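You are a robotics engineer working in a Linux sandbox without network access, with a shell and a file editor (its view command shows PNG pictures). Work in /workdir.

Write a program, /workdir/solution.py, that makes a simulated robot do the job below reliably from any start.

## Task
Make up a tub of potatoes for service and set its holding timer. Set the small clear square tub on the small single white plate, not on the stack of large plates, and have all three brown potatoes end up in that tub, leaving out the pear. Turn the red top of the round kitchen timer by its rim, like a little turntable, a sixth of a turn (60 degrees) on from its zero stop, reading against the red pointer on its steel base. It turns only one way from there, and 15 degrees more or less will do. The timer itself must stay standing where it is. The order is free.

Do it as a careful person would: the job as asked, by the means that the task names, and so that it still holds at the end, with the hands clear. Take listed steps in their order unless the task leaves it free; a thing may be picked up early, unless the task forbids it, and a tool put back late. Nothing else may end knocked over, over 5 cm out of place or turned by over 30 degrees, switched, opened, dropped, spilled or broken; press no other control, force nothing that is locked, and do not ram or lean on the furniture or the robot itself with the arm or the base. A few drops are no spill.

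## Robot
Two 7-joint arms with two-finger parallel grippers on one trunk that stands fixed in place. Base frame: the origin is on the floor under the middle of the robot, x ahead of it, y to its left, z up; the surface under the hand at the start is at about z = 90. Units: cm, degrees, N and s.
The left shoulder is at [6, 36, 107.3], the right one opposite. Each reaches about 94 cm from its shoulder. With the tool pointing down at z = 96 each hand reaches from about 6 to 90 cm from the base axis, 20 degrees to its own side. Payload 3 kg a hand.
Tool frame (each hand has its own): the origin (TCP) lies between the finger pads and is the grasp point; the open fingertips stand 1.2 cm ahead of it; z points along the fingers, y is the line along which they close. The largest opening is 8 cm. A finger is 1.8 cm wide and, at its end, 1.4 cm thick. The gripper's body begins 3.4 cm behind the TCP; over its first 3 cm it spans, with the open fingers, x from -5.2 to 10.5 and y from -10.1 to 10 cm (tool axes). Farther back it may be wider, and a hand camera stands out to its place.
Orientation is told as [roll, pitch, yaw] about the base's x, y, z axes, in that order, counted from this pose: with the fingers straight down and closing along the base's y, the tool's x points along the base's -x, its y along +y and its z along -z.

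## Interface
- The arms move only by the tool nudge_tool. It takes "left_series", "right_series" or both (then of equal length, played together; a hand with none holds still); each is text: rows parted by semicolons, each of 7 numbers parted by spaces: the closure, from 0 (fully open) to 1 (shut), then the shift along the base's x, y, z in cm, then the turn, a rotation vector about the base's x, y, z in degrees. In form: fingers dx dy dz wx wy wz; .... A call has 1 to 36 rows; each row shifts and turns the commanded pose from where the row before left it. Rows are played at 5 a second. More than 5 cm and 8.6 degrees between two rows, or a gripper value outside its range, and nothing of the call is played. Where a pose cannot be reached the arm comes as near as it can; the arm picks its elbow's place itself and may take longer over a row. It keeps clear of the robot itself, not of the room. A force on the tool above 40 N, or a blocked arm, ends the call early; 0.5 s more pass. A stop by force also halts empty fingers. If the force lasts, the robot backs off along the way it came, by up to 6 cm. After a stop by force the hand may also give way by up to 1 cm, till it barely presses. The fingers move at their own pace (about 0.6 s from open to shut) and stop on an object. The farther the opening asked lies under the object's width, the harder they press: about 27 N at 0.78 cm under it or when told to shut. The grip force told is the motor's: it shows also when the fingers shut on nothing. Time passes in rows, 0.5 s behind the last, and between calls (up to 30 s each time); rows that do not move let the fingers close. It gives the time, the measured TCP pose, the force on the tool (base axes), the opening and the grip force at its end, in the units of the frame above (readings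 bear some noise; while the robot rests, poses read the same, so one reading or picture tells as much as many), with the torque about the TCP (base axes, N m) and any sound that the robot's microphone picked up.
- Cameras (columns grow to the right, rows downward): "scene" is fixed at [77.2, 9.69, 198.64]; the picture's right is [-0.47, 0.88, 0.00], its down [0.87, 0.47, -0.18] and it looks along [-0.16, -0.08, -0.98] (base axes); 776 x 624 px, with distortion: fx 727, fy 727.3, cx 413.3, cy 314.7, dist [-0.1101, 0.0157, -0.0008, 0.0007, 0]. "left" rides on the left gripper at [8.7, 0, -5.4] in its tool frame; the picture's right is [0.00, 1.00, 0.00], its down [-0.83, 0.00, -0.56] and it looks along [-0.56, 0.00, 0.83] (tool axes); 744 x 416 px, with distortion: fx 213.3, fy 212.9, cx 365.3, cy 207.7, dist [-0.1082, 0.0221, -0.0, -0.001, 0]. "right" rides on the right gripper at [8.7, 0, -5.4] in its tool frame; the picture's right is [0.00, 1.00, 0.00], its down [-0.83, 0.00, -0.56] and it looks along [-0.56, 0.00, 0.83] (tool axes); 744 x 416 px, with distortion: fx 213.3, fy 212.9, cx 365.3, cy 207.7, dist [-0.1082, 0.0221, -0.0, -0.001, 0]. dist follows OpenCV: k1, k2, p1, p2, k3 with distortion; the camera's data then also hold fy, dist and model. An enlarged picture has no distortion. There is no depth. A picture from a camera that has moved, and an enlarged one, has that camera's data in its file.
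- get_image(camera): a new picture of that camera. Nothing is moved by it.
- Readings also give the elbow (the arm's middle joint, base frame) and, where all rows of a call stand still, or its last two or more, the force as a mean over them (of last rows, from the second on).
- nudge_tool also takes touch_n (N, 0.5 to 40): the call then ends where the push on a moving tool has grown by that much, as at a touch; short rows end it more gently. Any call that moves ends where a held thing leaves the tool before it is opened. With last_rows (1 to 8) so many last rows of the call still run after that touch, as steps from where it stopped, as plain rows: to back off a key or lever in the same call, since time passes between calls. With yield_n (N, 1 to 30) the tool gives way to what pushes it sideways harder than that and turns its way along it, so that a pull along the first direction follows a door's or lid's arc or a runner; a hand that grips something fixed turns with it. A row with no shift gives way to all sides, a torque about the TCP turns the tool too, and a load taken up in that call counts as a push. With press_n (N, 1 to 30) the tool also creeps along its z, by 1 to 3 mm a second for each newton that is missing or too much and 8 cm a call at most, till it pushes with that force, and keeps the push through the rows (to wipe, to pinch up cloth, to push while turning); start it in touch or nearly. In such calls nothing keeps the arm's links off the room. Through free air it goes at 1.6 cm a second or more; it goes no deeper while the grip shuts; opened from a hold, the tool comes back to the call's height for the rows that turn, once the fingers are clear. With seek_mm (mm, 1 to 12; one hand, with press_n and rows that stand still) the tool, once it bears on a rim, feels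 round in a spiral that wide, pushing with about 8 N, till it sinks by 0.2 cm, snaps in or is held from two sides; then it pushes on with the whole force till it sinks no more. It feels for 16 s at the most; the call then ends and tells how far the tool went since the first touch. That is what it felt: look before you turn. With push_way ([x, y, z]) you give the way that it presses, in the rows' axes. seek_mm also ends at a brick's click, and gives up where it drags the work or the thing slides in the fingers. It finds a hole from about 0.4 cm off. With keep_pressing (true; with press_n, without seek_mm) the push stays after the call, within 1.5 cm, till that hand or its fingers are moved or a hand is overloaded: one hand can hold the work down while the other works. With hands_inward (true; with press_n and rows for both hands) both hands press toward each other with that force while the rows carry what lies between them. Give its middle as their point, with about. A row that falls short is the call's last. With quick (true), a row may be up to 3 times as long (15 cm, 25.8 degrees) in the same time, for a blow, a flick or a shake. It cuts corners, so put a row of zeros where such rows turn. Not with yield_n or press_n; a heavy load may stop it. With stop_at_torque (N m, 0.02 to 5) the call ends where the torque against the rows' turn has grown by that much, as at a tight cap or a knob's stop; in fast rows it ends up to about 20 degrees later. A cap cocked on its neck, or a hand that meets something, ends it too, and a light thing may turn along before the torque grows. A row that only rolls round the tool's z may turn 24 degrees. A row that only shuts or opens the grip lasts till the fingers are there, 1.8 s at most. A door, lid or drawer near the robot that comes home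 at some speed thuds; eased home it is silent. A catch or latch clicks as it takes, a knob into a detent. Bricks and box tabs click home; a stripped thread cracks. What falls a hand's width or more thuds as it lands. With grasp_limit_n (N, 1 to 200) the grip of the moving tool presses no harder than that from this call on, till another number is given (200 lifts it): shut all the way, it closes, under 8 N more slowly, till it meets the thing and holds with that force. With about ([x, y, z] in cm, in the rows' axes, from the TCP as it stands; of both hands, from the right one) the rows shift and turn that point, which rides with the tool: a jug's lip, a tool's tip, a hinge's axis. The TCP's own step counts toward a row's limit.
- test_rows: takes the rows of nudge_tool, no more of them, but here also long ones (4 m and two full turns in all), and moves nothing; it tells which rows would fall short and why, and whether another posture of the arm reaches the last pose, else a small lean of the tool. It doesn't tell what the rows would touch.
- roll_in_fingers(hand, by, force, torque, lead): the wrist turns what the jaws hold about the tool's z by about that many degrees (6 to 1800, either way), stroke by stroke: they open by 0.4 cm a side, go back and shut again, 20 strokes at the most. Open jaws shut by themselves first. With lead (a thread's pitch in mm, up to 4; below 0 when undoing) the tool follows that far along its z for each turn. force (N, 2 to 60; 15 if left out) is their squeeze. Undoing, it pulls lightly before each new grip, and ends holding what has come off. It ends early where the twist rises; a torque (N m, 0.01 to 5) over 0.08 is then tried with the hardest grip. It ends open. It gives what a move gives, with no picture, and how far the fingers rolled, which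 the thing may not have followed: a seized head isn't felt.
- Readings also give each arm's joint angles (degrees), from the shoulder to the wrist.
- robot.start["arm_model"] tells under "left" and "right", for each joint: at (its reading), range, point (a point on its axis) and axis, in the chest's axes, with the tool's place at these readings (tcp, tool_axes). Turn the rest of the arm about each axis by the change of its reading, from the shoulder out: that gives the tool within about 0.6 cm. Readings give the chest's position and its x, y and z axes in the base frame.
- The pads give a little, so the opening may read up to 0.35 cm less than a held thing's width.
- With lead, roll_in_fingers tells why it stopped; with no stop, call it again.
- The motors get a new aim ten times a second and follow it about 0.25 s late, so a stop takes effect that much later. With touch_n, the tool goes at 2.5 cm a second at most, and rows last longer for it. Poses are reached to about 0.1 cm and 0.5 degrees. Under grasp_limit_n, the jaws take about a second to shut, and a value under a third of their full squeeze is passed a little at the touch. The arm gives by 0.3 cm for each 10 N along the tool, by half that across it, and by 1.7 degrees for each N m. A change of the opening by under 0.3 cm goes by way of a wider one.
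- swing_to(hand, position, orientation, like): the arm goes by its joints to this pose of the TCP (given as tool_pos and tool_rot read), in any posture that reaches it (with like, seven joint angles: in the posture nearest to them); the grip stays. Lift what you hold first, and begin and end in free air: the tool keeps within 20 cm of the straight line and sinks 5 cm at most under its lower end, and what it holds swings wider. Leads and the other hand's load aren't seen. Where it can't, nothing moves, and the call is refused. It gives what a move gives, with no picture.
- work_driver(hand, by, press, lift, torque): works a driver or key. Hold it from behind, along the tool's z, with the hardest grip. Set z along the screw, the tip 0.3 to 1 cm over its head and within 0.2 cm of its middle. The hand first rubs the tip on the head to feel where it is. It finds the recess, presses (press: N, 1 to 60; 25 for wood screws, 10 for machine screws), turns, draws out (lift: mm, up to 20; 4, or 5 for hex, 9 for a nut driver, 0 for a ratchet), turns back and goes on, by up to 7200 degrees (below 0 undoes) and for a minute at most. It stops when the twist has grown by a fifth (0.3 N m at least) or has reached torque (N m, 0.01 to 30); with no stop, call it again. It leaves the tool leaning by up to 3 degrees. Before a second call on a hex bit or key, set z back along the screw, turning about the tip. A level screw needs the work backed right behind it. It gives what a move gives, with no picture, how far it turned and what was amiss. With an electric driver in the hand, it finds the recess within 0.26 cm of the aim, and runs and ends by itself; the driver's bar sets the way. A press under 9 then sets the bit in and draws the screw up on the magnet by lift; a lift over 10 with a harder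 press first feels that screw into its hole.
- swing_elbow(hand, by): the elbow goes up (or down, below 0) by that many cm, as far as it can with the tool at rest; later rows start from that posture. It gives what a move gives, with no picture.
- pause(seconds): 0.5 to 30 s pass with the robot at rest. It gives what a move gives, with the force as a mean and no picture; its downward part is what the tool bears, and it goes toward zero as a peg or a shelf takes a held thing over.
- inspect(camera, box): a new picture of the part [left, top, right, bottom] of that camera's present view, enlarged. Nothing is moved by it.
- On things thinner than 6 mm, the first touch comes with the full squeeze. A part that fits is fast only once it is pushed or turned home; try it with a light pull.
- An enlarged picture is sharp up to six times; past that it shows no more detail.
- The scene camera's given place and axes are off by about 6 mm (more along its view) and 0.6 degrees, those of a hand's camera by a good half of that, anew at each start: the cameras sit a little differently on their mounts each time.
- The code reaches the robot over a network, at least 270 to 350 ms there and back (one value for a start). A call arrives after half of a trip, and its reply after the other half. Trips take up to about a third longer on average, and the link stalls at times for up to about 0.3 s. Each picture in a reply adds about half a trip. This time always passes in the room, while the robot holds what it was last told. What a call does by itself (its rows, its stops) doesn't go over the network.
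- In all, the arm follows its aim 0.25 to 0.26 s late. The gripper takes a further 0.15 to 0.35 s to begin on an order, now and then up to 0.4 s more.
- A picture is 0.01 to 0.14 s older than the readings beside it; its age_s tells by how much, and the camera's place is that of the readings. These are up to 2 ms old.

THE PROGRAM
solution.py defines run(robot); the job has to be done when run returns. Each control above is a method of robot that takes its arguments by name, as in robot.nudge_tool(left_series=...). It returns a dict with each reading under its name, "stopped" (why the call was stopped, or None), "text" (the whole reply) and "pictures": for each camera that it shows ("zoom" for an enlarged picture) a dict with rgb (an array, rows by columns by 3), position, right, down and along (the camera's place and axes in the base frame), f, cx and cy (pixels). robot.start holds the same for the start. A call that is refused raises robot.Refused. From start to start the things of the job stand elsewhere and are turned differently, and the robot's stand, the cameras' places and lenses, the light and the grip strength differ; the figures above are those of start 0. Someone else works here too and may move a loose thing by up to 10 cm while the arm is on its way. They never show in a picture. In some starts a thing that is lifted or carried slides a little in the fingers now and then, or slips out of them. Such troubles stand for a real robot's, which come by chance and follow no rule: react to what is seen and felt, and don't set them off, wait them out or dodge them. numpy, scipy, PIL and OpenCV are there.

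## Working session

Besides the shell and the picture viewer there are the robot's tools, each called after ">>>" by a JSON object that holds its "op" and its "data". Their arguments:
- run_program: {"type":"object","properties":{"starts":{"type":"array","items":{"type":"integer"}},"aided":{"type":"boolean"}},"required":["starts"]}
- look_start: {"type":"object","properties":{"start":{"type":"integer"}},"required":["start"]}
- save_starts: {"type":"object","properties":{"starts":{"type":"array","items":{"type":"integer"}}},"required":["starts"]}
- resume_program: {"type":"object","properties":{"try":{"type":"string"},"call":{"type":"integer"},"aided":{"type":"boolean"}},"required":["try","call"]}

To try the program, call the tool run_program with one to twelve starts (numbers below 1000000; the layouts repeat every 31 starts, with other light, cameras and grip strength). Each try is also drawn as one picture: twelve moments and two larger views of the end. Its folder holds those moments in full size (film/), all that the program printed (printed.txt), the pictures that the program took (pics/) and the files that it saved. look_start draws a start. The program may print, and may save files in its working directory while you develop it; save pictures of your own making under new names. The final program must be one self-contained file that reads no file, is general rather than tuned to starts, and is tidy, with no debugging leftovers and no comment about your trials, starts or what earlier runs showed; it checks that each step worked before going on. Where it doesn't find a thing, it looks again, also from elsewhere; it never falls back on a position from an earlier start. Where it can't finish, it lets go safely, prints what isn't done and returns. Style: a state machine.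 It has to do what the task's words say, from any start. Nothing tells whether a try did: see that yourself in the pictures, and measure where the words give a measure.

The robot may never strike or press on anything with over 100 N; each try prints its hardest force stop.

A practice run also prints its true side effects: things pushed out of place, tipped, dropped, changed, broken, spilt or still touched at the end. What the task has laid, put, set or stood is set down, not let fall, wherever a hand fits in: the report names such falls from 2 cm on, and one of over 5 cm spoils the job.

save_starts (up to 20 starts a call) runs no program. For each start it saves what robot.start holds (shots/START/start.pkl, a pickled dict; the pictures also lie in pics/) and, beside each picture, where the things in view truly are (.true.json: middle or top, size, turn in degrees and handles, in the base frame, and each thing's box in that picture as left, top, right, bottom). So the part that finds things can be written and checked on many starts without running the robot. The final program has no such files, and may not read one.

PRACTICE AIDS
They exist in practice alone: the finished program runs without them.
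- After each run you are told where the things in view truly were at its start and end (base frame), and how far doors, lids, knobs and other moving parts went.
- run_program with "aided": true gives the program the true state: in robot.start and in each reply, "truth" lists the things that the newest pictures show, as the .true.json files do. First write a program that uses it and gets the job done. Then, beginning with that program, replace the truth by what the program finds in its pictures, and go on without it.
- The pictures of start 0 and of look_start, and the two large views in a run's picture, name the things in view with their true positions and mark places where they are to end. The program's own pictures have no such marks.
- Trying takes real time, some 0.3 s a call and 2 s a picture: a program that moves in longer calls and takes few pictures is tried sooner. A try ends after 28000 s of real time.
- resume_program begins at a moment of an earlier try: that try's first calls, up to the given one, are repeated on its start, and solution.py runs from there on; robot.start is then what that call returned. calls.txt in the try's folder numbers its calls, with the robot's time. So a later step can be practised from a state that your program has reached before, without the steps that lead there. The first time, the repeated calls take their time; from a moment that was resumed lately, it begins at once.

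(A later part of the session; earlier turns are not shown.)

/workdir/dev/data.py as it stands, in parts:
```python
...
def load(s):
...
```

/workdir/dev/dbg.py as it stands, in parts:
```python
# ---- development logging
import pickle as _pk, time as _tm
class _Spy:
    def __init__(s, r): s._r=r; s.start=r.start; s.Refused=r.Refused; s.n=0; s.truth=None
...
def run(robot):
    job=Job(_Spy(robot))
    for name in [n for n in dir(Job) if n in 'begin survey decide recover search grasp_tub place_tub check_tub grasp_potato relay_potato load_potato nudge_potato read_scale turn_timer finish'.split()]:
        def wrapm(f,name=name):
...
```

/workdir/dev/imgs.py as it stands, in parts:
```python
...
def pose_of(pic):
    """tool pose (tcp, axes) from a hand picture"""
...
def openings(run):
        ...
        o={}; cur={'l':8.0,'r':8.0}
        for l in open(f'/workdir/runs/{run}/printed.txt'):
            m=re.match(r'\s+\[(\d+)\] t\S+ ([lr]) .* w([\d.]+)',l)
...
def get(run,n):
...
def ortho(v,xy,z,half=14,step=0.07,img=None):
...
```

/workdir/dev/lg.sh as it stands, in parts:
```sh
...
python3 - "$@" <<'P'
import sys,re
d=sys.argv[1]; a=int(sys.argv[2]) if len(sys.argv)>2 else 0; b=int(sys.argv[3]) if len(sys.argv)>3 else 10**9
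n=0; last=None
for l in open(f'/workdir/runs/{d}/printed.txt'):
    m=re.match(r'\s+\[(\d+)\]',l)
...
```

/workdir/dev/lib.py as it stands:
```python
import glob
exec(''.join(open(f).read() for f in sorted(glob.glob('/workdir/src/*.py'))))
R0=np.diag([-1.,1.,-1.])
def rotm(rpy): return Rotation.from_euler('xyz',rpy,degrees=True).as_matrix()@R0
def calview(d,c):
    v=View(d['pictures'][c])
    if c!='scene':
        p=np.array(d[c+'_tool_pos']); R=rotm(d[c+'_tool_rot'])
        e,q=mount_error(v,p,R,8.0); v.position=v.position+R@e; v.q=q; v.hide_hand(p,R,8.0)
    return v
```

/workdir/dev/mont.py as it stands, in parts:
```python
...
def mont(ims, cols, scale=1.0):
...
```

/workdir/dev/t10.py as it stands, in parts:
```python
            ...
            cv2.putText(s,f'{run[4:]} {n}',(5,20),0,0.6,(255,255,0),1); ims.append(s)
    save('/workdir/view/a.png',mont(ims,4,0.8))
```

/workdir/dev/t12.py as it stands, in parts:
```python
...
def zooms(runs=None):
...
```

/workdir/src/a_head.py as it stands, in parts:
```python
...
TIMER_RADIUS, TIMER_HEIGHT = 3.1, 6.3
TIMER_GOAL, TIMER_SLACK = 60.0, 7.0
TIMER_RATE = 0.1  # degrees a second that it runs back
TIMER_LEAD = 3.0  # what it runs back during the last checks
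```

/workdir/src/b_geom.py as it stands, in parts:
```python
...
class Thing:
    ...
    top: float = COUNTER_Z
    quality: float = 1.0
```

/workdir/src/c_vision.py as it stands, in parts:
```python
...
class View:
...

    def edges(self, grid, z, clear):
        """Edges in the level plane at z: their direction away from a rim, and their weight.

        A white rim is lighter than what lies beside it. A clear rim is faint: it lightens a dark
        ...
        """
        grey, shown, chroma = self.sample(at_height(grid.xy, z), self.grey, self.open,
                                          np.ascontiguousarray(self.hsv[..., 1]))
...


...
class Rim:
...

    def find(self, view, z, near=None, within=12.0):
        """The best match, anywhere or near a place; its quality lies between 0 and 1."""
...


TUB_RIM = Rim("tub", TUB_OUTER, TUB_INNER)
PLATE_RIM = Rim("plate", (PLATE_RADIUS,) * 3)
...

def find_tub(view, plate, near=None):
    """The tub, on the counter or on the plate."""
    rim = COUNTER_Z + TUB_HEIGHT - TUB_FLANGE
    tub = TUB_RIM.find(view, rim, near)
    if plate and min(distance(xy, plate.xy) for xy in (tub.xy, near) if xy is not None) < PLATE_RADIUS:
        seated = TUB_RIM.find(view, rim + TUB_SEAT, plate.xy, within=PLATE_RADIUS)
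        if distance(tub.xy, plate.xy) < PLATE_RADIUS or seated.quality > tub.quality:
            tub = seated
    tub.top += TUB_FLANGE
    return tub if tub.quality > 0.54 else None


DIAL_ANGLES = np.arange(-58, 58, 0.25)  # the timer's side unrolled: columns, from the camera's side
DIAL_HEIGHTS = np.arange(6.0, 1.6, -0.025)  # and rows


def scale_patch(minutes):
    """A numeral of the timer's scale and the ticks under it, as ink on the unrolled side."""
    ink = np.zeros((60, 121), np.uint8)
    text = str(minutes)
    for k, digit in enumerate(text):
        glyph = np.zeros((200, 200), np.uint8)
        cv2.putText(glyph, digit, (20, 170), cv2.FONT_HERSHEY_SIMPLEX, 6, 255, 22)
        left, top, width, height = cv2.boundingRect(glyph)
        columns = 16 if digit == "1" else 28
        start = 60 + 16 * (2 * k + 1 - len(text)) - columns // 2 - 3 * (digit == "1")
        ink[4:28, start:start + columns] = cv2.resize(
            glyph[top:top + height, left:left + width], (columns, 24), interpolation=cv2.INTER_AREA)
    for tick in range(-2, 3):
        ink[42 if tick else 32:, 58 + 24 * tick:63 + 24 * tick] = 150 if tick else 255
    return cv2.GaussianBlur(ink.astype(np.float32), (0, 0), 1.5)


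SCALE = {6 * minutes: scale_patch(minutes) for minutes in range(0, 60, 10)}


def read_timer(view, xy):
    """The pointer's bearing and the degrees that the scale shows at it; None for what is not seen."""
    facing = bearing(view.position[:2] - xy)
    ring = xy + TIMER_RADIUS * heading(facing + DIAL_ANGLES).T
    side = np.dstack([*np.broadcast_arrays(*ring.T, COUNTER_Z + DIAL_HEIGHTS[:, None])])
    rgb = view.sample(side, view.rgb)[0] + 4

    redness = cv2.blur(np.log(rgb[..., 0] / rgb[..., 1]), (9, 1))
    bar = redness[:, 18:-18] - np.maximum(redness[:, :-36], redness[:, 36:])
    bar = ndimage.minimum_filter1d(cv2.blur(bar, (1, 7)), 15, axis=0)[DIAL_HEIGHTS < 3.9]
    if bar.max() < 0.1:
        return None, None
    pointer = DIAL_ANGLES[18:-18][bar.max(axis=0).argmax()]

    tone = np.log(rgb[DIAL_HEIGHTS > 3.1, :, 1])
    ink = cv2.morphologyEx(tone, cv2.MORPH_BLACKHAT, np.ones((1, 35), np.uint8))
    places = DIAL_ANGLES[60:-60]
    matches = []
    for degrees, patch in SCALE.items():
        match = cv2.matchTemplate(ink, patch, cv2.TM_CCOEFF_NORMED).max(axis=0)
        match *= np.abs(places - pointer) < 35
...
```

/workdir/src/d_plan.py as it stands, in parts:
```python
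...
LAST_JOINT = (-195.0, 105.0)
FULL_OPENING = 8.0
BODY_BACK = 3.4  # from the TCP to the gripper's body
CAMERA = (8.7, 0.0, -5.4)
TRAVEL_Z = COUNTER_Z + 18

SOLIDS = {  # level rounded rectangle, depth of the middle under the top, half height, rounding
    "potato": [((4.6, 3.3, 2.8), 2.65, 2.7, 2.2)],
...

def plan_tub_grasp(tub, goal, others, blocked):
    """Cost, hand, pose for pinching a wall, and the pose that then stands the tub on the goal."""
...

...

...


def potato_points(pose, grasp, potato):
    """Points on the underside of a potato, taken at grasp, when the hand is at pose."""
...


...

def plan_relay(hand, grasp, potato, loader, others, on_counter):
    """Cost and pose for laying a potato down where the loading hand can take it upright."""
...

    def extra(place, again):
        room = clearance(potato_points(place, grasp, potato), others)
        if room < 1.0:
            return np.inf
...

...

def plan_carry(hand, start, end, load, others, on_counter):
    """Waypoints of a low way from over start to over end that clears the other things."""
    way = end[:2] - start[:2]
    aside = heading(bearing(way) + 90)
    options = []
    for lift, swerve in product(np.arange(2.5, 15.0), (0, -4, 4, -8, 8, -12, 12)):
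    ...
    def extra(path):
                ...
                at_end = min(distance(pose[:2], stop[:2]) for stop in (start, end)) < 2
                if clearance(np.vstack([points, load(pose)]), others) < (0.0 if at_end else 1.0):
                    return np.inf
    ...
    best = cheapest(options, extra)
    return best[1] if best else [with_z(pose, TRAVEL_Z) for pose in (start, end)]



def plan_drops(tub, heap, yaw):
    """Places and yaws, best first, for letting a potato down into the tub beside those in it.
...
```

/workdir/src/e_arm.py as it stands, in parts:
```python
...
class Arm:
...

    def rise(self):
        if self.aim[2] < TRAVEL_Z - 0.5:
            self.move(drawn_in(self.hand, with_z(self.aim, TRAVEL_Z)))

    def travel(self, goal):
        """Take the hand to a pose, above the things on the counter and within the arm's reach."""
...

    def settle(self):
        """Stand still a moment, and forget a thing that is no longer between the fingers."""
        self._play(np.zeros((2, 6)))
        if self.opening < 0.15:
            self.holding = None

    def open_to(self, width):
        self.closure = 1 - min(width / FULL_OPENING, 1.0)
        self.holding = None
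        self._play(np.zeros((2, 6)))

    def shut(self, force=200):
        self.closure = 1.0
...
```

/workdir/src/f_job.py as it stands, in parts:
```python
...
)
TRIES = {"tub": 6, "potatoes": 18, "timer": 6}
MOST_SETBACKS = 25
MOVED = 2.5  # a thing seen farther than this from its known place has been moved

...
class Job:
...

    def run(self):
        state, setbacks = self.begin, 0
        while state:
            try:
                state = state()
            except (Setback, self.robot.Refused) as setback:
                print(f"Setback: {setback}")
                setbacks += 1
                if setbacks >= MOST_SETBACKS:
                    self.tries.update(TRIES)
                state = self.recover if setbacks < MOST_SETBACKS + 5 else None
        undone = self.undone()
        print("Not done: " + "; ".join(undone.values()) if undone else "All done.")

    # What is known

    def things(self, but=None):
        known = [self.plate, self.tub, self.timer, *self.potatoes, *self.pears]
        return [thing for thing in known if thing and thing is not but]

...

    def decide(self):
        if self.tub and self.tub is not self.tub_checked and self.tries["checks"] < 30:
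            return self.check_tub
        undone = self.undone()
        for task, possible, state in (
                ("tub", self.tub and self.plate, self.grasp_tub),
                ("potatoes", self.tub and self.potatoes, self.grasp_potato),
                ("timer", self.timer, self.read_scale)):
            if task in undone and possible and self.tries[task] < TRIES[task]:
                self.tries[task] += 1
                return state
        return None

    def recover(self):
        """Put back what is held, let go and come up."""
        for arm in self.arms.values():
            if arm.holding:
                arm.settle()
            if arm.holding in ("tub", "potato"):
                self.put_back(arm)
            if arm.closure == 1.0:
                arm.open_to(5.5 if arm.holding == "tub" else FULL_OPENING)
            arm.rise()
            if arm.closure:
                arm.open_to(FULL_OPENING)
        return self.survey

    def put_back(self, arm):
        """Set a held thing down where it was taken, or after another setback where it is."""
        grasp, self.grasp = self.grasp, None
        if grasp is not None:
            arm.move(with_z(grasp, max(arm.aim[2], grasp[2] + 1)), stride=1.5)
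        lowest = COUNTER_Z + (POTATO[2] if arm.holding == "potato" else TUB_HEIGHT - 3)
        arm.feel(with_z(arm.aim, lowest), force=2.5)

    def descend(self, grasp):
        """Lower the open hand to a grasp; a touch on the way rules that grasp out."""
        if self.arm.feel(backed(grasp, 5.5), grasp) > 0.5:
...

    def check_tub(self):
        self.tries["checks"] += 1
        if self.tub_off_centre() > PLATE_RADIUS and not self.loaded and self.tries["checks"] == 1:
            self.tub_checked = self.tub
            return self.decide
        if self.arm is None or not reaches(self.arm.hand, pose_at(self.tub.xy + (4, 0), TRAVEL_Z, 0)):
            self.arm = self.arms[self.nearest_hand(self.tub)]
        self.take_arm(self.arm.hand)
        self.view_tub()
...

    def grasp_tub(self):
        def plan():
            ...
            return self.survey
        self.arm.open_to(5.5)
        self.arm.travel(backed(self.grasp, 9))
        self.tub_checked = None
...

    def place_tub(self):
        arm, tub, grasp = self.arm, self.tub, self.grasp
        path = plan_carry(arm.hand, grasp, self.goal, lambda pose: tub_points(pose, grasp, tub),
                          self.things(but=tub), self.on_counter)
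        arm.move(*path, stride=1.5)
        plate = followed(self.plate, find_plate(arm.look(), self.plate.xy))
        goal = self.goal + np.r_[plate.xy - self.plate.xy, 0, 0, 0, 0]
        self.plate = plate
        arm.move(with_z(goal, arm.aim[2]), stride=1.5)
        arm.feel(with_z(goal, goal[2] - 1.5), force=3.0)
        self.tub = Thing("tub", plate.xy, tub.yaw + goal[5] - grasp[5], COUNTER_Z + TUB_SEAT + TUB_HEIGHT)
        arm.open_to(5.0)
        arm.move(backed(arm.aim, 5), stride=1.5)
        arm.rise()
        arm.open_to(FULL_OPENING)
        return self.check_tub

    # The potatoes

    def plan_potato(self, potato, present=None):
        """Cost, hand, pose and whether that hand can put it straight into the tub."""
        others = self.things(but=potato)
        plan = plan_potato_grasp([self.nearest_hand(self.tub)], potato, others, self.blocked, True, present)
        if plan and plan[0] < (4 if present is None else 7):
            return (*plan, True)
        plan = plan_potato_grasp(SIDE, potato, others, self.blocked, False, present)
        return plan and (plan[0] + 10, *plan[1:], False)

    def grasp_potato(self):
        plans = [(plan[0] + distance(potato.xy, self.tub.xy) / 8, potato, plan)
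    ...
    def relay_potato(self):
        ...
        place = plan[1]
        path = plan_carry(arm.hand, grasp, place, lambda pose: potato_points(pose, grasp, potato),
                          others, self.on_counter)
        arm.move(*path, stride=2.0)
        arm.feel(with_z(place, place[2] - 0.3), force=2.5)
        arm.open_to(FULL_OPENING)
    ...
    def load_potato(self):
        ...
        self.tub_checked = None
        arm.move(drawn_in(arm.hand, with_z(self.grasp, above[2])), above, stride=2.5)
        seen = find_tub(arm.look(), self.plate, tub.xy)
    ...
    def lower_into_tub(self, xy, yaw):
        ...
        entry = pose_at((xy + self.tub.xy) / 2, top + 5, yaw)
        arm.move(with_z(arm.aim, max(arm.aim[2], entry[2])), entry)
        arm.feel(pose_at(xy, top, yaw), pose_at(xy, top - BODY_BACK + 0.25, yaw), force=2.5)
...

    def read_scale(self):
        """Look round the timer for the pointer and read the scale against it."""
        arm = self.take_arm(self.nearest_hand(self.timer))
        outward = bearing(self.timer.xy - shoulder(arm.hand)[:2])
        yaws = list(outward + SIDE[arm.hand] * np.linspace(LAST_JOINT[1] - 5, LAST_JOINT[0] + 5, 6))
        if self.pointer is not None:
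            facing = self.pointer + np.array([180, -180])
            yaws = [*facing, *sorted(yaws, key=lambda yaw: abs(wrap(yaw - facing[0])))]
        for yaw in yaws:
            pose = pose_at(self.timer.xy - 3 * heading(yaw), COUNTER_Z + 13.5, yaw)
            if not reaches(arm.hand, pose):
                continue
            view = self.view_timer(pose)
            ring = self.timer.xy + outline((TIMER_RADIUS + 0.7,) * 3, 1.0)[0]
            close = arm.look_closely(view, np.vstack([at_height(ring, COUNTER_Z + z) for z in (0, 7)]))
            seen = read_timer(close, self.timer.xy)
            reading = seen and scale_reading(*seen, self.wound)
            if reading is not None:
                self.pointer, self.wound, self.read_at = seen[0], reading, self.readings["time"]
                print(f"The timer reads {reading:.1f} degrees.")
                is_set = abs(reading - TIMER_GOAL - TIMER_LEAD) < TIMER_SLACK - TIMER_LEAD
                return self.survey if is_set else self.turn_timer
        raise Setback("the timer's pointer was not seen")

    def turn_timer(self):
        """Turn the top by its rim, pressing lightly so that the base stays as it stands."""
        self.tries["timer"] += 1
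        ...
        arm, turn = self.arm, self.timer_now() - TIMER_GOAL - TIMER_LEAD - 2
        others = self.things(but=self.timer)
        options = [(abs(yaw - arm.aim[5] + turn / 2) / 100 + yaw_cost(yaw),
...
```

```bash
cd /workdir && df -h . | tail -1 && python3 - <<'E'
def sub(path, old, new, count=1):
    s=open(path).read()
    assert old in s, (path, old)
    open(path,'w').write(s.replace(old,new,count))
V='src/c_vision.py'
s=open(V).read()
i=s.index('def scale_patch(minutes):')
s=s[:i]+'''def scale_patch(minutes):
    """A numeral of the timer's scale and the ticks under it, as ink on the unrolled side."""
    ink = np.zeros((60, 121), np.uint8)
    text = str(minutes)
    for k, digit in enumerate(text):
        glyph = np.zeros((200, 200), np.uint8)
        cv2.putText(glyph, digit, (20, 170), cv2.FONT_HERSHEY_COMPLEX, 6, 255, 22)
        left, top, width, height = cv2.boundingRect(glyph)
        start = 62 + 30 * k - 15 * len(text)
        ink[4:28, start:start + 26] = cv2.resize(glyph[top:top + height, left:left + width], (26, 24),
                                                 interpolation=cv2.INTER_AREA)
    for tick in range(-2, 3):
        ink[42 if tick else 32:, 58 + 24 * tick:63 + 24 * tick] = 150 if tick else 255
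    return cv2.GaussianBlur(ink.astype(np.float32), (0, 0), 1.5)


SCALE = {6 * minutes: scale_patch(minutes) for minutes in range(0, 60, 10)}


def read_timer(view, xy, expected):
    """The pointer's bearing and the degrees that the scale shows at it; None for what is not seen.

    Between numerals that fit about equally well, the expected reading decides.
    """
    facing = bearing(view.position[:2] - xy)
    ring = xy + TIMER_RADIUS * heading(facing + DIAL_ANGLES).T
    side = np.dstack([*np.broadcast_arrays(*ring.T, COUNTER_Z + DIAL_HEIGHTS[:, None])])
    rgb = view.sample(side, view.rgb)[0] + 4

    redness = cv2.blur(np.log(rgb[..., 0] / rgb[..., 1]), (9, 1))
    bar = redness[:, 18:-18] - np.maximum(redness[:, :-36], redness[:, 36:])
    bar = ndimage.minimum_filter1d(cv2.blur(bar, (1, 7)), 15, axis=0)[DIAL_HEIGHTS < 3.9]
    if bar.max() < 0.1:
        return None, None
    pointer = DIAL_ANGLES[18:-18][bar.max(axis=0).argmax()]

    tone = np.log(rgb[DIAL_HEIGHTS > 3.1, :, 1])
    ink = cv2.morphologyEx(tone, cv2.MORPH_BLACKHAT, np.ones((1, 35), np.uint8))
    past = pointer - DIAL_ANGLES[60:-60]
    fits = []
    for degrees, patch in SCALE.items():
        match = cv2.matchTemplate(ink, patch, cv2.TM_CCOEFF_NORMED).max(axis=0) * (np.abs(past) < 35)
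        reading = degrees + past[match.argmax()]
        fits.append((match.max() - abs(reading - expected) / 1500, reading))
    fit, reading = max(fits)
    return facing + pointer, reading if fit > 0.68 else None
'''
open(V,'w').write(s)
sub(V,'''    def edges(self, grid, z, clear):
        """Edges in the level plane at z: their direction away from a rim, and their weight.
''','''    def edges(self, grid, heights, clear):
        """Edges in the plane at these heights: their direction away from a rim, and their weight.
''')
sub(V,'self.sample(at_height(grid.xy, z), self.grey, self.open,','self.sample(np.dstack([grid.xy, heights]), self.grey, self.open,')
i=open(V).read().index('    def find(self, view, z, near=None, within=12.0):'); j=open(V).read().index('TUB_RIM = ')
s=open(V).read()
s=s[:i]+'''    def find(self, view, z, near=None, within=12.0, slope=(0.0, 0.0)):
        """The best match, anywhere or near a place where its plane is at z; quality is 1 at best."""
        def height(xy):
            return z + (xy - (0 if near is None else near)) @ slope

        area = WORK_AREA if near is None else np.repeat(near, 2) + within * np.array([-1, 1, -1, 1])
        grid = Grid(area + self.reach * np.array([-1, 1, -1, 1]), self.STEP)
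        edges = view.edges(grid, height(grid.xy), self.clear)
        guess = self._coarse(grid, edges)
        quality, *xy, yaw = max(self._refine(grid, edges, guess + (0, 0, turn)) for turn in (0, 90))
        return Thing(self.kind, np.array(xy), wrap(yaw, 180), height(np.array(xy)), quality, slope)


'''+s[j:]
i=s.index('def find_tub('); j=s.index('DIAL_ANGLES = ')
s=s[:i]+'''def find_tub(view, plate, near=None):
    """The tub: on the counter, in the plate's well, up on its rim or leaning off it."""
    rim = COUNTER_Z + TUB_HEIGHT - TUB_FLANGE
    sights = [TUB_RIM.find(view, rim, near)]
    if plate:
        apart = [distance(xy, plate.xy) for xy in (sights[0].xy, near) if xy is not None]
        if apart[0] < PLATE_RADIUS + 5:
            sights[0].quality = 0.0
        if min(apart) < PLATE_RADIUS + 7 or sights[0].quality < TUB_SURE:
            sights += [TUB_RIM.find(view, rim + TUB_SEAT, plate.xy, 5.0),
                       TUB_RIM.find(view, rim + PLATE_HEIGHT, plate.xy, PLATE_RADIUS)]
        if max(sight.quality for sight in sights) < TUB_SURE:
            sights += [TUB_RIM.find(view, rim + 1.3, plate.xy + 14 * outward, 5.0, -0.23 * outward)
                       for outward in heading(np.arange(0, 360, 45)).T]
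    tub = max(sights, key=lambda sight: sight.quality)
    tub.top += TUB_FLANGE
    return tub if tub.quality > TUB_SEEN else None


'''+s[j:]
s=s.replace('''TUB_RIM = Rim("tub", TUB_OUTER, TUB_INNER)''','''TUB_SEEN, TUB_SURE = 0.54, 0.6  # qualities of a match
TUB_RIM = Rim("tub", TUB_OUTER, TUB_INNER)''')
open(V,'w').write(s)
sub('src/b_geom.py','    quality: float = 1.0\n','    quality: float = 1.0\n    slope: tuple = (0.0, 0.0)  # how its top rises along x and y\n')
E
cat > dev/t13.py <<'E'
import sys; sys.path.insert(0,'/workdir/dev')
import lib
from lib import *; import pickle
Z=pickle.load(open('/workdir/zooms.pkl','rb'))
for run,n,pic,sh,xy,now,ptr in Z:
    if len(sys.argv)>1 and not run.startswith(tuple(sys.argv[1:])): continue
    z=View(pic,sh); p,r=read_timer(z,xy,30)
    facing=bearing(z.position[:2]-xy)
    if p is not None or abs(wrap(ptr-facing))<50:
        print(run[9:],n,'true',now,'off %.0f'%wrap(ptr-facing),'read',r and round(r,1),end=' | ')
E
python3 dev/t13.py; echo; cat dev/t7.py dev/t11.py; ls runs/011_start3122/pics | tr '\n' ' '
```

```text
/dev/vda        252G  2.9G   79G   4% /
0 139 true 0.0 off -5 read 0.0 | 0 152 true 59.1 off 1 read 58.8 | 1 405 true 0.0 off 1 read 0.2 | 1 418 true 55.0 off -4 read 55.2 | 1 430 true 58.9 off 1 read 59.0 | 2 157 true 0.0 off -32 read 0.0 | 3 138 true 0.0 off -24 read -0.2 | 3 151 true 53.2 off -5 read 53.2 | 3 164 true 59.0 off 1 read 58.8 | 5 139 true 0.0 off -14 read 0.2 | 5 152 true 58.4 off -2 read 58.5 | 6 138 true 0.0 off -30 read 0.5 | 6 151 true 50.7 off -8 read 50.5 | 6 164 true 58.8 off -0 read 59.0 | 1022 124 true 0.0 off 17 read -0.2 | 1022 136 true 60.1 off 13 read 59.8 | 2001 132 true 0.0 off -36 read 0.2 | 2001 144 true 62.4 off 0 read 62.5 | 3101 138 true nan off nan read 0.0 | 3101 150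 true nan off nan read 59.8 | 3102 140 true nan off nan read None | 3102 152 true nan off nan read 57.8 | 3102 164 true nan off nan read 62.2 | 3103 157 true nan off nan read 0.0 | 3103 169 true nan off nan read 62.0 | 3106 136 true nan off nan read 0.0 | 3106 148 true nan off nan read 55.2 | 3106 160 true nan off nan read 62.0 | 3116 166 true nan off nan read 0.2 | 3116 178 true nan off nan read 60.0 | 3116 190 true nan off nan read 121.8 | 3122 54 true nan off nan read 0.0 | 3122 66 true nan off nan read 61.5 | 
import sys; sys.path.insert(0,'/workdir/dev')
from imgs import *; import cv2, time
L=lib
def dataset():
    out=[]
    for run in sorted(os.listdir('/workdir/runs')):
        if not os.path.exists(f'/workdir/runs/{run}/mount.pkl'): continue
        seen=set()
        for n in openings(run):
            cam,v,t=get(run,n)
            tub=named(t or [],'clear tub')
            if not tub: continue
            tub=tub[0]
            key=(cam,tuple(np.round(v.tcp/3)),round(L.bearing(v.axes[:2,0])/30),tuple(np.round(np.array(tub['centre'])/2)),sum(L.distance(p['centre'][:2],tub['centre'][:2])<8 for p in named(t,'potato')))
            if key in seen or tub['centre'][2]>96.5: continue
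            seen.add(key)
            g=L.turned(L.outline(L.TUB_OUTER,1.0)[0],tub['yaw'])+tub['centre'][:2]
            vis=v.sample(L.at_height(g,tub['centre'][2]+4.6)[None],v.open)[0].mean()
            d=L.distance(v.position[:2],tub['centre'][:2])
            if vis>0.5 and d<45: out.append((run,n,cam,round(float(vis),2),round(d),key[-1],tub))
    return out
if __name__=='__main__':
    ds=dataset(); pickle.dump(ds,open('/workdir/dev/tubs.pkl','wb')); print(len(ds))
    from collections import Counter; print(Counter((d[2],d[4]//10,d[5]) for d in ds))
import sys; sys.path.insert(0,'/workdir/dev')
from imgs import *; import time
from lib import *
ds=pickle.load(open('/workdir/dev/tubs.pkl','rb'))
for run,n,cam,vis,d,k,tub in ds:
    _,v,t=get(run,n)
    if 5.6<v.opening<7: v.hide_hand(v.tcp,v.axes,v.opening,True)
    xy=np.array(tub['centre'][:2]); pl=named(t,'side plate')
    t0=time.process_time()
    p=find_plate(v); t1=time.process_time()
    tp=Thing('plate',np.array(pl[0]['centre'][:2])) if pl else None
    f=find_tub(v,tp,xy if tub['centre'][2]>95.5 else None); t2=time.process_time()
    e=f and distance(f.xy,xy); ep=p and tp and distance(p.xy,tp.xy)
    if not f or e>0.6 or not p or (ep or 0)>0.6 or f.quality<0.6 or p.quality<0.55 or abs(wrap(f.yaw-tub['yaw'],180))>4:
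        print(run,n,cam,d,k,'tub',f and (round(e,2),round(wrap(f.yaw-tub['yaw'],180)),round(float(f.quality),2)),'plate',p and (ep and round(ep,2),round(float(p.quality),2)),'cpu %.1f %.1f'%(t1-t0,t2-t1))
017_right.json 017_right.png 019_right.json 019_right.png 022_right.json 022_right.png 024_right.json 024_right.png 026_right.json 026_right.png 029_right.json 029_right.png 031_right.json 031_right.png 033_right.json 033_right.png 036_right.json 036_right.png 038_right.json 038_right.png 040_right.json 040_right.png 
```

```bash
cd /workdir && cat runs/011_start3122/pics/040_right.json | cut -c1-600; python3 - <<'E'
import sys; sys.path.insert(0,'/workdir/dev')
from imgs import *; import time,json,cv2
from lib import *
plate=Thing('plate',np.array([74.0,-31.2]))
def show(tag,v,near):
    t=time.process_time(); f=find_tub(v,plate,near)
    print(tag,f and (f.xy.round(1),round(f.yaw),round(f.top,1),round(float(f.quality),2),np.round(f.slope,2)),'cpu %.1f'%(time.process_time()-t))
for n in (20,25,28,29,33):
    c,v,t=get('010_start3122',n)
    show(n,v,plate.xy); show(n,v,None)
mount=pickle.load(open('runs/010_start3122/mount.pkl','rb'))['right']
for n in (36,38,40):
    pic=json.load(open(f'runs/011_start3122/pics/0{n}_right.json')); pic={k:(np.array(v) if isinstance(v,list) else v) for k,v in pic.items()}
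    pic['rgb']=cv2.imread(f'runs/011_start3122/pics/0{n}_right.png')[...,::-1].copy()
    if 'along' not in pic: print(pic.keys()); break
    tcp,axes=pose_of(pic); v=View(pic,axes@mount); v.hide_hand(tcp,axes,5.0)
    show(n,v,plate.xy)
E
```

```text
{"position": [68.87, -31.24, 115.65], "right": [-0.0027, 1.0, -0.0052], "down": [0.8303, 0.0051, 0.5573], "along": [0.5573, -0.0028, -0.8302], "f": 213.3, "cx": 365.3, "cy": 207.7, "fy": 212.9, "dist": [-0.1082, 0.0221, -0.0, -0.001, 0], "model": "radial", "age_s": 0.041}
20 None cpu 2.5
20 None cpu 3.1
25 None cpu 2.4
25 None cpu 2.7
28 None cpu 1.9
28 None cpu 2.9
29 None cpu 2.4
29 None cpu 3.0
33 None cpu 2.3
33 None cpu 3.1
36 None cpu 2.3
38 (array([ 74.1, -44. ]), -89, np.float64(101.6), 0.56, array([0.  , 0.23])) cpu 2.4
40 None cpu 2.3
```

```bash
cd /workdir && cat > /tmp/t.py <<'E'
import sys; sys.path.insert(0,'/workdir/dev')
from imgs import *; import time,json,cv2
from lib import *; import lib
from mont import *
lib.TUB_SEEN=0.0
plate=Thing('plate',np.array([74.0,-31.2]))
ims=[]
def show(tag,v,near,z):
    f=find_tub(v,plate,near)
    print(tag,f and (f.xy.round(1),round(f.yaw),round(f.top,1),round(float(f.quality),2),np.round(f.slope,2)))
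    im,g=ortho(v,np.array([74,-38.]),z,half=14,step=0.07); ims.append(im)
    g=Grid.around([74,-38.],14,0.125); e=v.edges(g,np.full(g.xy.shape[:2],z),True)
    ims.append(cv2.resize(np.dstack([128+127*e[...,0],128+127*e[...,1],255*e[...,2]]).astype(np.uint8),im.shape[:2]))
for n in (20,25,29):
    c,v,t=get('010_start3122',n)
    show(n,v,plate.xy,101.5); print(np.median(v.grey[v.open>0]))
mount=pickle.load(open('runs/010_start3122/mount.pkl','rb'))['right']
for n in (40,):
    pic=json.load(open(f'runs/011_start3122/pics/0{n}_right.json')); pic={k:(np.array(v) if isinstance(v,list) else v) for k,v in pic.items()}
    pic['rgb']=cv2.imread(f'runs/011_start3122/pics/0{n}_right.png')[...,::-1].copy()
    tcp,axes=pose_of(pic); v=View(pic,axes@mount); v.hide_hand(tcp,axes,5.0)
    show(n,v,plate.xy,101.4)
save('view/a.png',mont(ims,4,1))
E
python3 /tmp/t.py
```

```text
20 (array([ 86.5, -43.4]), -23, np.float64(100.5), 0.38, array([-0.16,  0.16]))
104.3776
25 (array([ 68. , -27.3]), -6, np.float64(101.9), 0.43, array([0., 0.]))
65.75726
29 (array([ 75.9, -40.7]), -73, np.float64(101.9), 0.44, array([0., 0.]))
84.71332
40 (array([ 74.6, -44.2]), 88, np.float64(101.5), 0.44, array([0.  , 0.23]))
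```

View /workdir/view/a.png

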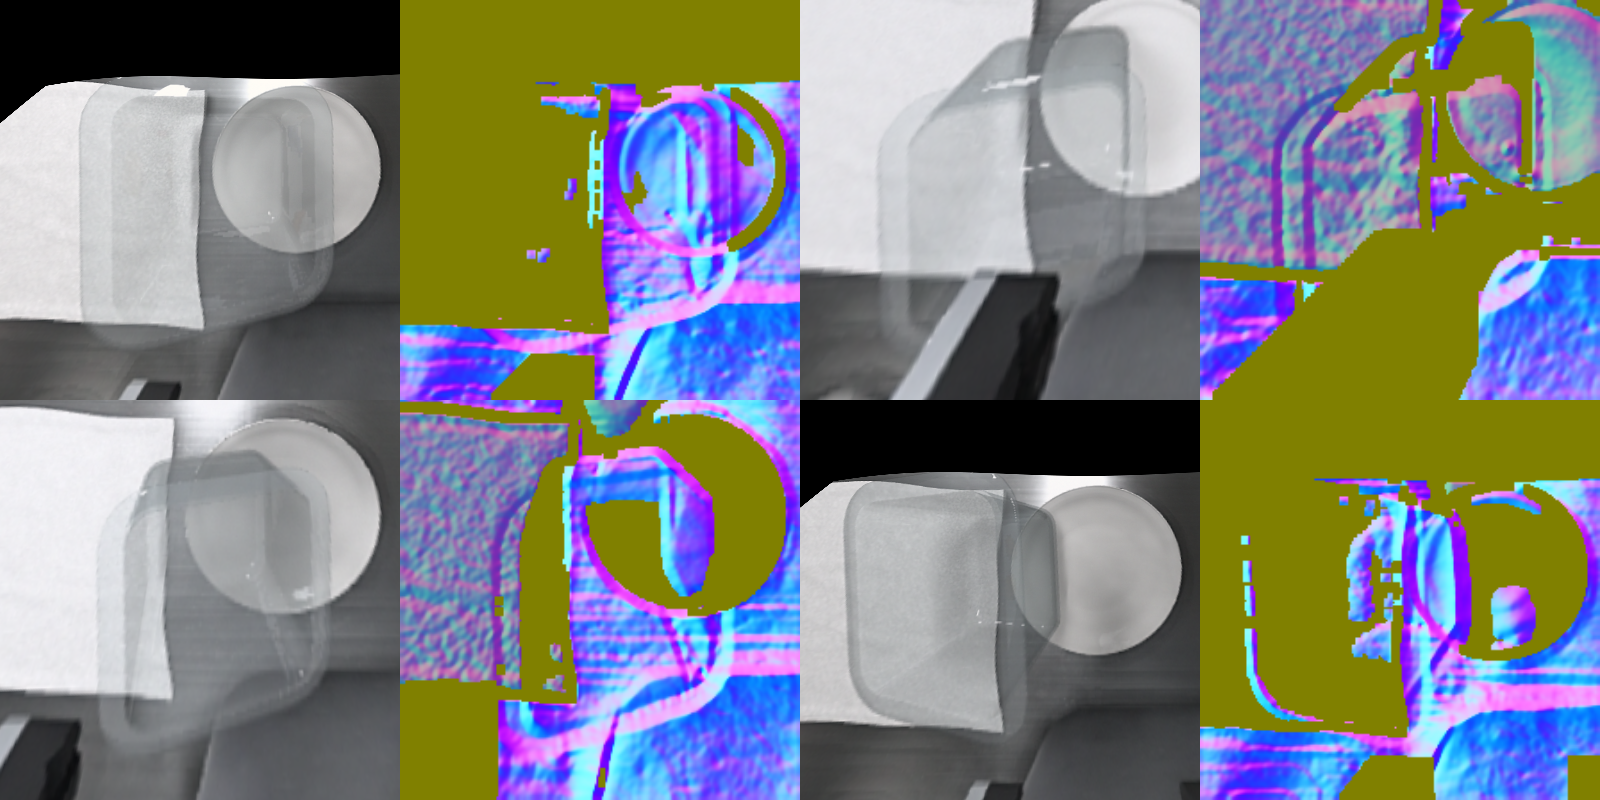

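```bash
cd /workdir && cat > dev/ed.py <<'E'
def sub(path, old, new, count=1):
    path='/workdir/src/'+path
    s=open(path).read()
    assert old in s, (path, old)
    open(path,'w').write(s.replace(old,new,count))
def between(path, start, end, new):
    path='/workdir/src/'+path
    s=open(path).read()
    i=s.index(start); j=s.index(end,i) if end else len(s)
    open(path,'w').write(s[:i]+new+s[j:])
E
python3 - <<'E'
import sys; sys.path.insert(0,'dev')
from ed import *
P='d_plan.py'
sub(P,'FULL_OPENING = 8.0\n','FULL_OPENING, TUB_OPENING = 8.0, 6.0\n')
sub(P,'TRAVEL_Z = COUNTER_Z + 18\n','TRAVEL_Z = COUNTER_Z + 18\nTUB_GRIP_Z = COUNTER_Z + TUB_HEIGHT - 2.0\n')
between(P,'def plan_tub_grasp','def potato_points','''def with_slope(pose, thing):
    """A pose for a thing that stands level, tipped along with the thing as it really stands."""
    tip = Rotation.from_rotvec([thing.slope[1], -thing.slope[0], 0])
    top = at_height(thing.xy, thing.top)
    roll, pitch, yaw = (tip * Rotation.from_euler("xyz", pose[3:], degrees=True)).as_euler("xyz", degrees=True)
    return np.r_[top + tip.apply(pose[:3] - top), roll, pitch, pose[5] + wrap(yaw - pose[5])]


def plan_tub_grasp(tub, goal, others, blocked):
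    """Cost, hand, pose for pinching a wall, and the pose that then stands the tub on the goal."""
    options = []
    for hand, wall in product(SIDE, range(4)):
        outward = tub.yaw + 90 * wall
        arm = TUB_INNER[wall % 2] - 0.05
        for yaw in yaws_along(outward + 90):
            roll = TUB_TAPER * np.sin(np.radians(yaw - outward))
            grasp = with_slope(pose_at(tub.xy + arm * heading(outward), tub.top - 2.0, yaw, roll=roll), tub)
            square = wrap(yaw, 90)
            for turn in (-square, 0.0):
                place = pose_at(goal + arm * heading(outward + turn), TUB_GRIP_Z + TUB_SEAT, yaw + turn,
                                roll=roll)
                cost = (yaw_cost(yaw) + yaw_cost(yaw + turn) + abs(square + turn) / 30
                        + 0.3 * SIDE[hand] * -heading(outward)[1])
                if reaches(hand, with_z(grasp, TRAVEL_Z), with_z(place, TRAVEL_Z)):
                    options.append((cost, hand, grasp, place))

    def extra(hand, grasp, place):
        if was_blocked(hand, grasp, blocked):
            return np.inf
        return crowding(min(hand_clearance(pose, others, TUB_OPENING) for pose in (grasp, place)))

    return cheapest(options, extra)


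def carried(points, grasp, pose):
    """Where points of a thing, taken at grasp, are when the hand is at pose."""
    return pose[:3] + (points - grasp[:3]) @ tool_axes(grasp[3:]) @ tool_axes(pose[3:]).T


''')
between(P,'def potato_points','def plan_relay','''def underside(thing):
    """Points on the lower outside of a potato or of the tub."""
    if thing.kind == "potato":
        layers = [(SOLIDS["potato"][0][0], share, POTATO[2] + drop)
                  for share, drop in ((1.0, 0.0), (0.85, 1.6), (0.5, POTATO[2]))]
    else:
        layers = [(TUB_OUTER, 1.0, TUB_FLANGE), (TUB_INNER, 1.0, 4.0), (TUB_INNER, 0.95, 7.0),
                  (TUB_INNER, 0.92, TUB_HEIGHT)]
    points = np.vstack([at_height(thing.xy + share * turned(outline(shape, 1.5)[0], thing.yaw), thing.top - drop)
                        for shape, share, drop in layers])
    level = pose_at(thing.xy, thing.top, 0)
    return carried(points, level, with_slope(level, thing))


''')
sub(P,'''    def extra(place, again):
        room = clearance(potato_points(place, grasp, potato), others)
''','''    load = underside(potato)

    def extra(place, again):
        room = clearance(carried(load, grasp, place), others)
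''')
sub(P,'''def plan_carry(hand, start, end, load, others, on_counter):
    """Waypoints of a low way from over start to over end that clears the other things."""
    way = end[:2] - start[:2]
    aside = heading(bearing(way) + 90)
''','''def plan_carry(hand, start, end, thing, others, on_counter):
    """Waypoints of a low way from over start to over end on which a thing clears the others."""
    load, margin = underside(thing), 1.0 if thing.kind == "tub" else 1.8
    aside = heading(bearing(end[:2] - start[:2]) + 90)
''')
sub(P,'if clearance(np.vstack([points, load(pose)]), others) < (0.0 if at_end else 1.0):','''points = np.vstack([points, carried(load, start, pose)])
                if clearance(points, others) < (0.0 if at_end else margin):''')
sub(P,'''(start, end)]



def plan_drops''','''(start, end)]


def plan_drops''')
s=open('src/d_plan.py').read().rstrip('\n')+'\n\n'; open('src/d_plan.py','w').write(s)

A='e_arm.py'
between(A,'    def rise(self):','    def travel','''    def rise(self):
        if self.aim[2] < TRAVEL_Z - 0.5:
            self.move(drawn_in(self.hand, with_z(self.aim, TRAVEL_Z)))

''')
between(A,'    def settle(self):','    def open_to','''    def settle(self):
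        """Stand still a moment, and forget a thing that is no longer between the fingers."""
        self._play(np.zeros((2, 6)))
        if self.opening < 0.15:
            self.holding = None

    def carry(self, *path, stride):
        self.move(*path, stride=stride)
        if self.opening < 0.15:
            raise Setback(f"the {self.holding} has slipped out of the fingers")

''')

J='f_job.py'
sub(J,'''TRIES = {"tub": 6, "potatoes": 18, "timer": 6}
MOST_SETBACKS = 25
''','''TRIES = {"tub": 8, "check": 30, "potatoes": 20, "timer": 5, "turn": 5, "recover": 40}
''')
between(J,'    def run(self):','    # What is known','''    def run(self):
        state = self.begin
        while state:
            try:
                state = state()
            except (Setback, self.robot.Refused) as setback:
                print(f"Setback: {setback}")
                state = self.recover if self.may_try("recover") else None
        for arm in self.arms.values():
            if arm.closure:
                arm.open_to(FULL_OPENING)
        undone = self.undone()
        print("Not done: " + "; ".join(undone.values()) if undone else "All done.")

    def may_try(self, step):
        self.tries[step] += 1
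        return self.tries[step] <= TRIES[step]

''')
between(J,'    def decide(self):','    def descend','''    def decide(self):
        undone = self.undone()
        for step, due, state in (
                ("tub", "tub" in undone and self.tub and self.plate, self.grasp_tub),
                ("check", self.tub and self.tub is not self.tub_checked, self.check_tub),
                ("potatoes", self.tub and self.potatoes, self.grasp_potato),
                ("timer", "timer" in undone and self.timer, self.read_scale)):
            if due and self.may_try(step):
                return state
        return None

    def recover(self):
        """Put back what is held, let go and come up."""
        for arm in self.arms.values():
            if arm.holding:
                arm.settle()
            if arm.holding in ("tub", "potato"):
                self.put_back(arm)
            if arm.closure == 1.0:
                arm.open_to(TUB_OPENING if arm.aim[2] > TUB_GRIP_Z - 1 else FULL_OPENING)
            arm.rise()
            if arm.closure:
                arm.open_to(FULL_OPENING)
        return self.survey

    def put_back(self, arm):
        """Set a held thing down where it was taken, or after another setback where it is."""
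        grasp, self.grasp = self.grasp, None
        if grasp is not None:
            arm.move(with_z(grasp, max(arm.aim[2], grasp[2] + 1)), stride=1.5)
        if arm.holding == "tub":
            self.set_tub_down(TUB_GRIP_Z if grasp is None else grasp[2])
        else:
            arm.feel(with_z(arm.aim, COUNTER_Z + POTATO[2]), force=2.5)
            arm.open_to(FULL_OPENING)

''')
between(J,'    def check_tub(self):','    def grasp_tub','''    def check_tub(self):
        if self.arm is None or not reaches(self.arm.hand, pose_at(self.tub.xy + (4, 0), TRAVEL_Z, 0)):
            self.arm = self.arms[self.nearest_hand(self.tub)]
        self.take_arm(self.arm.hand)
        self.view_tub()
        return self.survey

''')
sub(J,'        self.arm.open_to(5.5)\n','        self.arm.open_to(TUB_OPENING)\n')
between(J,'    def place_tub(self):','    # The potatoes','''    def place_tub(self):
        arm, tub, grasp = self.arm, self.tub, self.grasp
        arm.carry(*plan_carry(arm.hand, grasp, self.goal, tub, self.things(but=tub), self.on_counter),
                  stride=1.5)
        plate = followed(self.plate, find_plate(arm.look(), self.plate.xy))
        goal = self.goal + np.r_[plate.xy - self.plate.xy, 0, 0, 0, 0]
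        self.plate = plate
        arm.carry(with_z(goal, arm.aim[2]), stride=1.5)
        self.set_tub_down(goal[2])
        self.tub = Thing("tub", plate.xy, tub.yaw + goal[5] - grasp[5], COUNTER_Z + TUB_SEAT + TUB_HEIGHT)
        arm.rise()
        arm.open_to(FULL_OPENING)
        return self.check_tub

    def set_tub_down(self, level):
        """Lower the tub until it stands, which it should with the hand at that level, and let go.

        A tub that has slid hangs by its flange on a finger. The loosened fingers then go on down
        along the wall, so that they do not drag it when they open.
        """
        arm = self.arm
        arm.feel(with_z(arm.aim, level - 1.5), force=3.0)
        if arm.aim[2] > level + 0.6:
            arm.open_to(arm.opening + 1.0)
            arm.feel(with_z(arm.aim, level), force=5.0)
        arm.open_to(TUB_OPENING)
        arm.move(backed(arm.aim, 5), stride=1.5)

''')
sub(J,'''        path = plan_carry(arm.hand, grasp, place, lambda pose: potato_points(pose, grasp, potato),
                          others, self.on_counter)
        arm.move(*path, stride=2.0)
''','''        arm.carry(*plan_carry(arm.hand, grasp, place, potato, others, self.on_counter), stride=2.0)
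''')
sub(J,'arm.move(drawn_in(arm.hand, with_z(self.grasp, above[2])), above, stride=2.5)','arm.carry(drawn_in(arm.hand, with_z(self.grasp, above[2])), above, stride=2.5)')
sub(J,'arm.move(with_z(arm.aim, max(arm.aim[2], entry[2])), entry)','arm.carry(with_z(arm.aim, max(arm.aim[2], entry[2])), entry, stride=3.0)')
between(J,'    def read_scale(self):','        others = self.things(but=self.timer)','''    def read_scale(self):
        """Look round the timer for the pointer and read the scale against it."""
        arm = self.take_arm(self.nearest_hand(self.timer))
        outward = bearing(self.timer.xy - shoulder(arm.hand)[:2])
        yaws = outward + SIDE[arm.hand] * np.linspace(LAST_JOINT[1] - 5, LAST_JOINT[0] + 5, 21)
        poses = [pose_at(self.timer.xy - 3 * heading(yaw), COUNTER_Z + 13.5, yaw) for yaw in yaws]
        poses = [pose for pose in poses[::4] + poses[2::4] + poses[1::2] if reaches(arm.hand, pose)]
        for _ in range(min(len(poses), 11)):
            if self.pointer is not None:
                poses.sort(key=lambda pose: abs(wrap(pose[5] + 180 - self.pointer)))
            view = self.view_timer(poses.pop(0))
            ring = self.timer.xy + outline((TIMER_RADIUS + 0.7,) * 3, 1.0)[0]
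            close = arm.look_closely(view, np.vstack([at_height(ring, COUNTER_Z + z) for z in (0, 7)]))
            pointer, reading = read_timer(close, self.timer.xy, self.timer_now())
            self.pointer = self.pointer if pointer is None else pointer
            if reading is not None:
                self.wound, self.read_at = reading, self.readings["time"]
                print(f"The timer reads {reading:.1f} degrees.")
                is_set = abs(reading - TIMER_GOAL - TIMER_LEAD) < TIMER_SLACK - TIMER_LEAD
                return self.survey if is_set or not self.may_try("turn") else self.turn_timer
        raise Setback("the timer's scale could not be read")

    def turn_timer(self):
        """Turn the top by its rim, pressing lightly so that the base stays as it stands."""
        arm, turn = self.arm, self.timer_now() - TIMER_GOAL - TIMER_LEAD - TIMER_GIVE
''')
sub('a_head.py','TIMER_GOAL, TIMER_SLACK = 60.0, 7.0','TIMER_GOAL, TIMER_SLACK = 60.0, 8.0')
sub('a_head.py','TIMER_LEAD = 3.0  # what it runs back during the last checks\n','TIMER_LEAD = 2.0  # what it runs back during the last checks\nTIMER_GIVE = 4.0  # what a turn loses in the fingers and at the base\n')
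E
python3 - <<'E'
s=open('/workdir/dev/dbg.py').read()
s=s.replace("import pickle as _pk, time as _tm\n","""import pickle as _pk, time as _tm, builtins as _bi
_log=open('log.txt','w')
def print(*a):
    _bi.print(*a,file=_log,flush=True)
    if str(a[0]).startswith(('Setback','Not done','All done')): _bi.print(str(a[0])[:110])
""")
s=s.replace("nudge_potato","push_potato")
open('/workdir/dev/dbg.py','w').write(s)
s=open('/workdir/dev/lg.sh').read()
s=s.replace("import sys,re","import sys,re,os").replace("for l in open(f'/workdir/runs/{d}/printed.txt'):","f=f'/workdir/runs/{d}/log.txt'\nfor l in open(f if os.path.exists(f) else f'/workdir/runs/{d}/printed.txt'):")
open('/workdir/dev/lg.sh','w').write(s)
s=open('/workdir/dev/imgs.py').read()
s=s.replace("for l in open(f'/workdir/runs/{run}/printed.txt'):","f=f'/workdir/runs/{run}/log.txt'\n        for l in open(f if os.path.exists(f) else f'/workdir/runs/{run}/printed.txt'):")
open('/workdir/dev/imgs.py','w').write(s)
E
cat > dev/ev.sh <<'E'
# events of runs (prefixes): setbacks, sounds, slides (opening changes while shut)
python3 - "$@" <<'P'
import sys,re,os,glob
for d in sorted(sum((glob.glob(f'/workdir/runs/{a}*') for a in sys.argv[1:]),[])):
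    f=d+'/log.txt'; f=f if os.path.exists(f) else d+'/printed.txt'
    ev=[]; n=0; w0=None; st=''; rd=[]; heaps=[]
    for l in open(f):
        m=re.match(r'\s+\[(\d+)\] t\S+ ([lr]) .* w([\d.]+)',l)
        if l.startswith('STATE'):
            st=l.split()[1]
            h=re.search(r'loaded (\d) heap (\d+)',l).groups()
            if not heaps or heaps[-1]!=h: heaps.append(h)
        if m:
            n=int(m.group(1)); w=float(m.group(3))
            if 'grasp_limit' in l: w0=w
            elif w0 is not None:
                if w>w0+0.65: w0=None
                elif abs(w-w0)>0.2: ev.append(f'[{n}] {st} slide {w0}->{w}'); w0=w
            if 'SWING' in l: ev.append(f'[{n}] swing')
        if re.match(r'Setback|Not done|All done|Traceback|The \w+ camera',l) or 'TEXT' in l: ev.append(f'[{n}] {st} '+l.strip()[:170])
        if l.startswith('The timer reads'): rd.append(l.split()[3])
    print('==',os.path.basename(d),'timer',*rd,'heaps',*[':'.join(h) for h in heaps[1:]]); print('\n'.join('   '+e for e in ev))
P
E
bash dev/build.sh dbg; bash dev/ev.sh 010
```

```text
1364 solution.py
== 010_start3101 timer 0.2 59.5 heaps 1:47 2:99 3:121
   [50] load_potato slide 6.29->6.87
   [82] load_potato slide 6.28->6.91
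   [122] load_potato slide 6.5->7.09
   [153] decide All done.
== 010_start3102 timer -0.4 57.8 62.1 heaps 1:51 2:98 3:122
   [167] decide All done.
== 010_start3103 timer 0.1 62.0 heaps 1:51 2:95 3:116
   [11] grasp_tub Setback: the fingers missed the tub's wall
   [69] load_potato slide 6.43->7.06
   [172] decide All done.
== 010_start3106 timer 0.4 55.6 62.4 heaps 1:53 2:102 3:122
   [163] decide All done.
== 010_start3116 timer -51.2 -49.8 62.0 heaps 1:52 2:103 3:123
   [11] grasp_tub Setback: the hand met something on its way down
   [32] place_tub slide 0.32->0.59
   [68] load_potato slide 6.28->6.9
   [98] load_potato slide 6.51->6.31
   [138] load_potato slide 6.21->6.86
   [193] decide All done.
== 010_start3122 timer 0.1 61.8 heaps
   [12] place_tub slide 0.31->0.63
   [19] check_tub Setback: the tub is no longer where it was
   [74] swing
   [78] decide Not done: the tub is not on the small plate; not all potatoes are in the tub
```

```bash
cd /workdir && sed -i 's/if w>w0+0.65: w0=None/if w>w0+(0.45 if w0>3 else 0.75): w0=None/' dev/ev.sh
```

```text
(no output)
```

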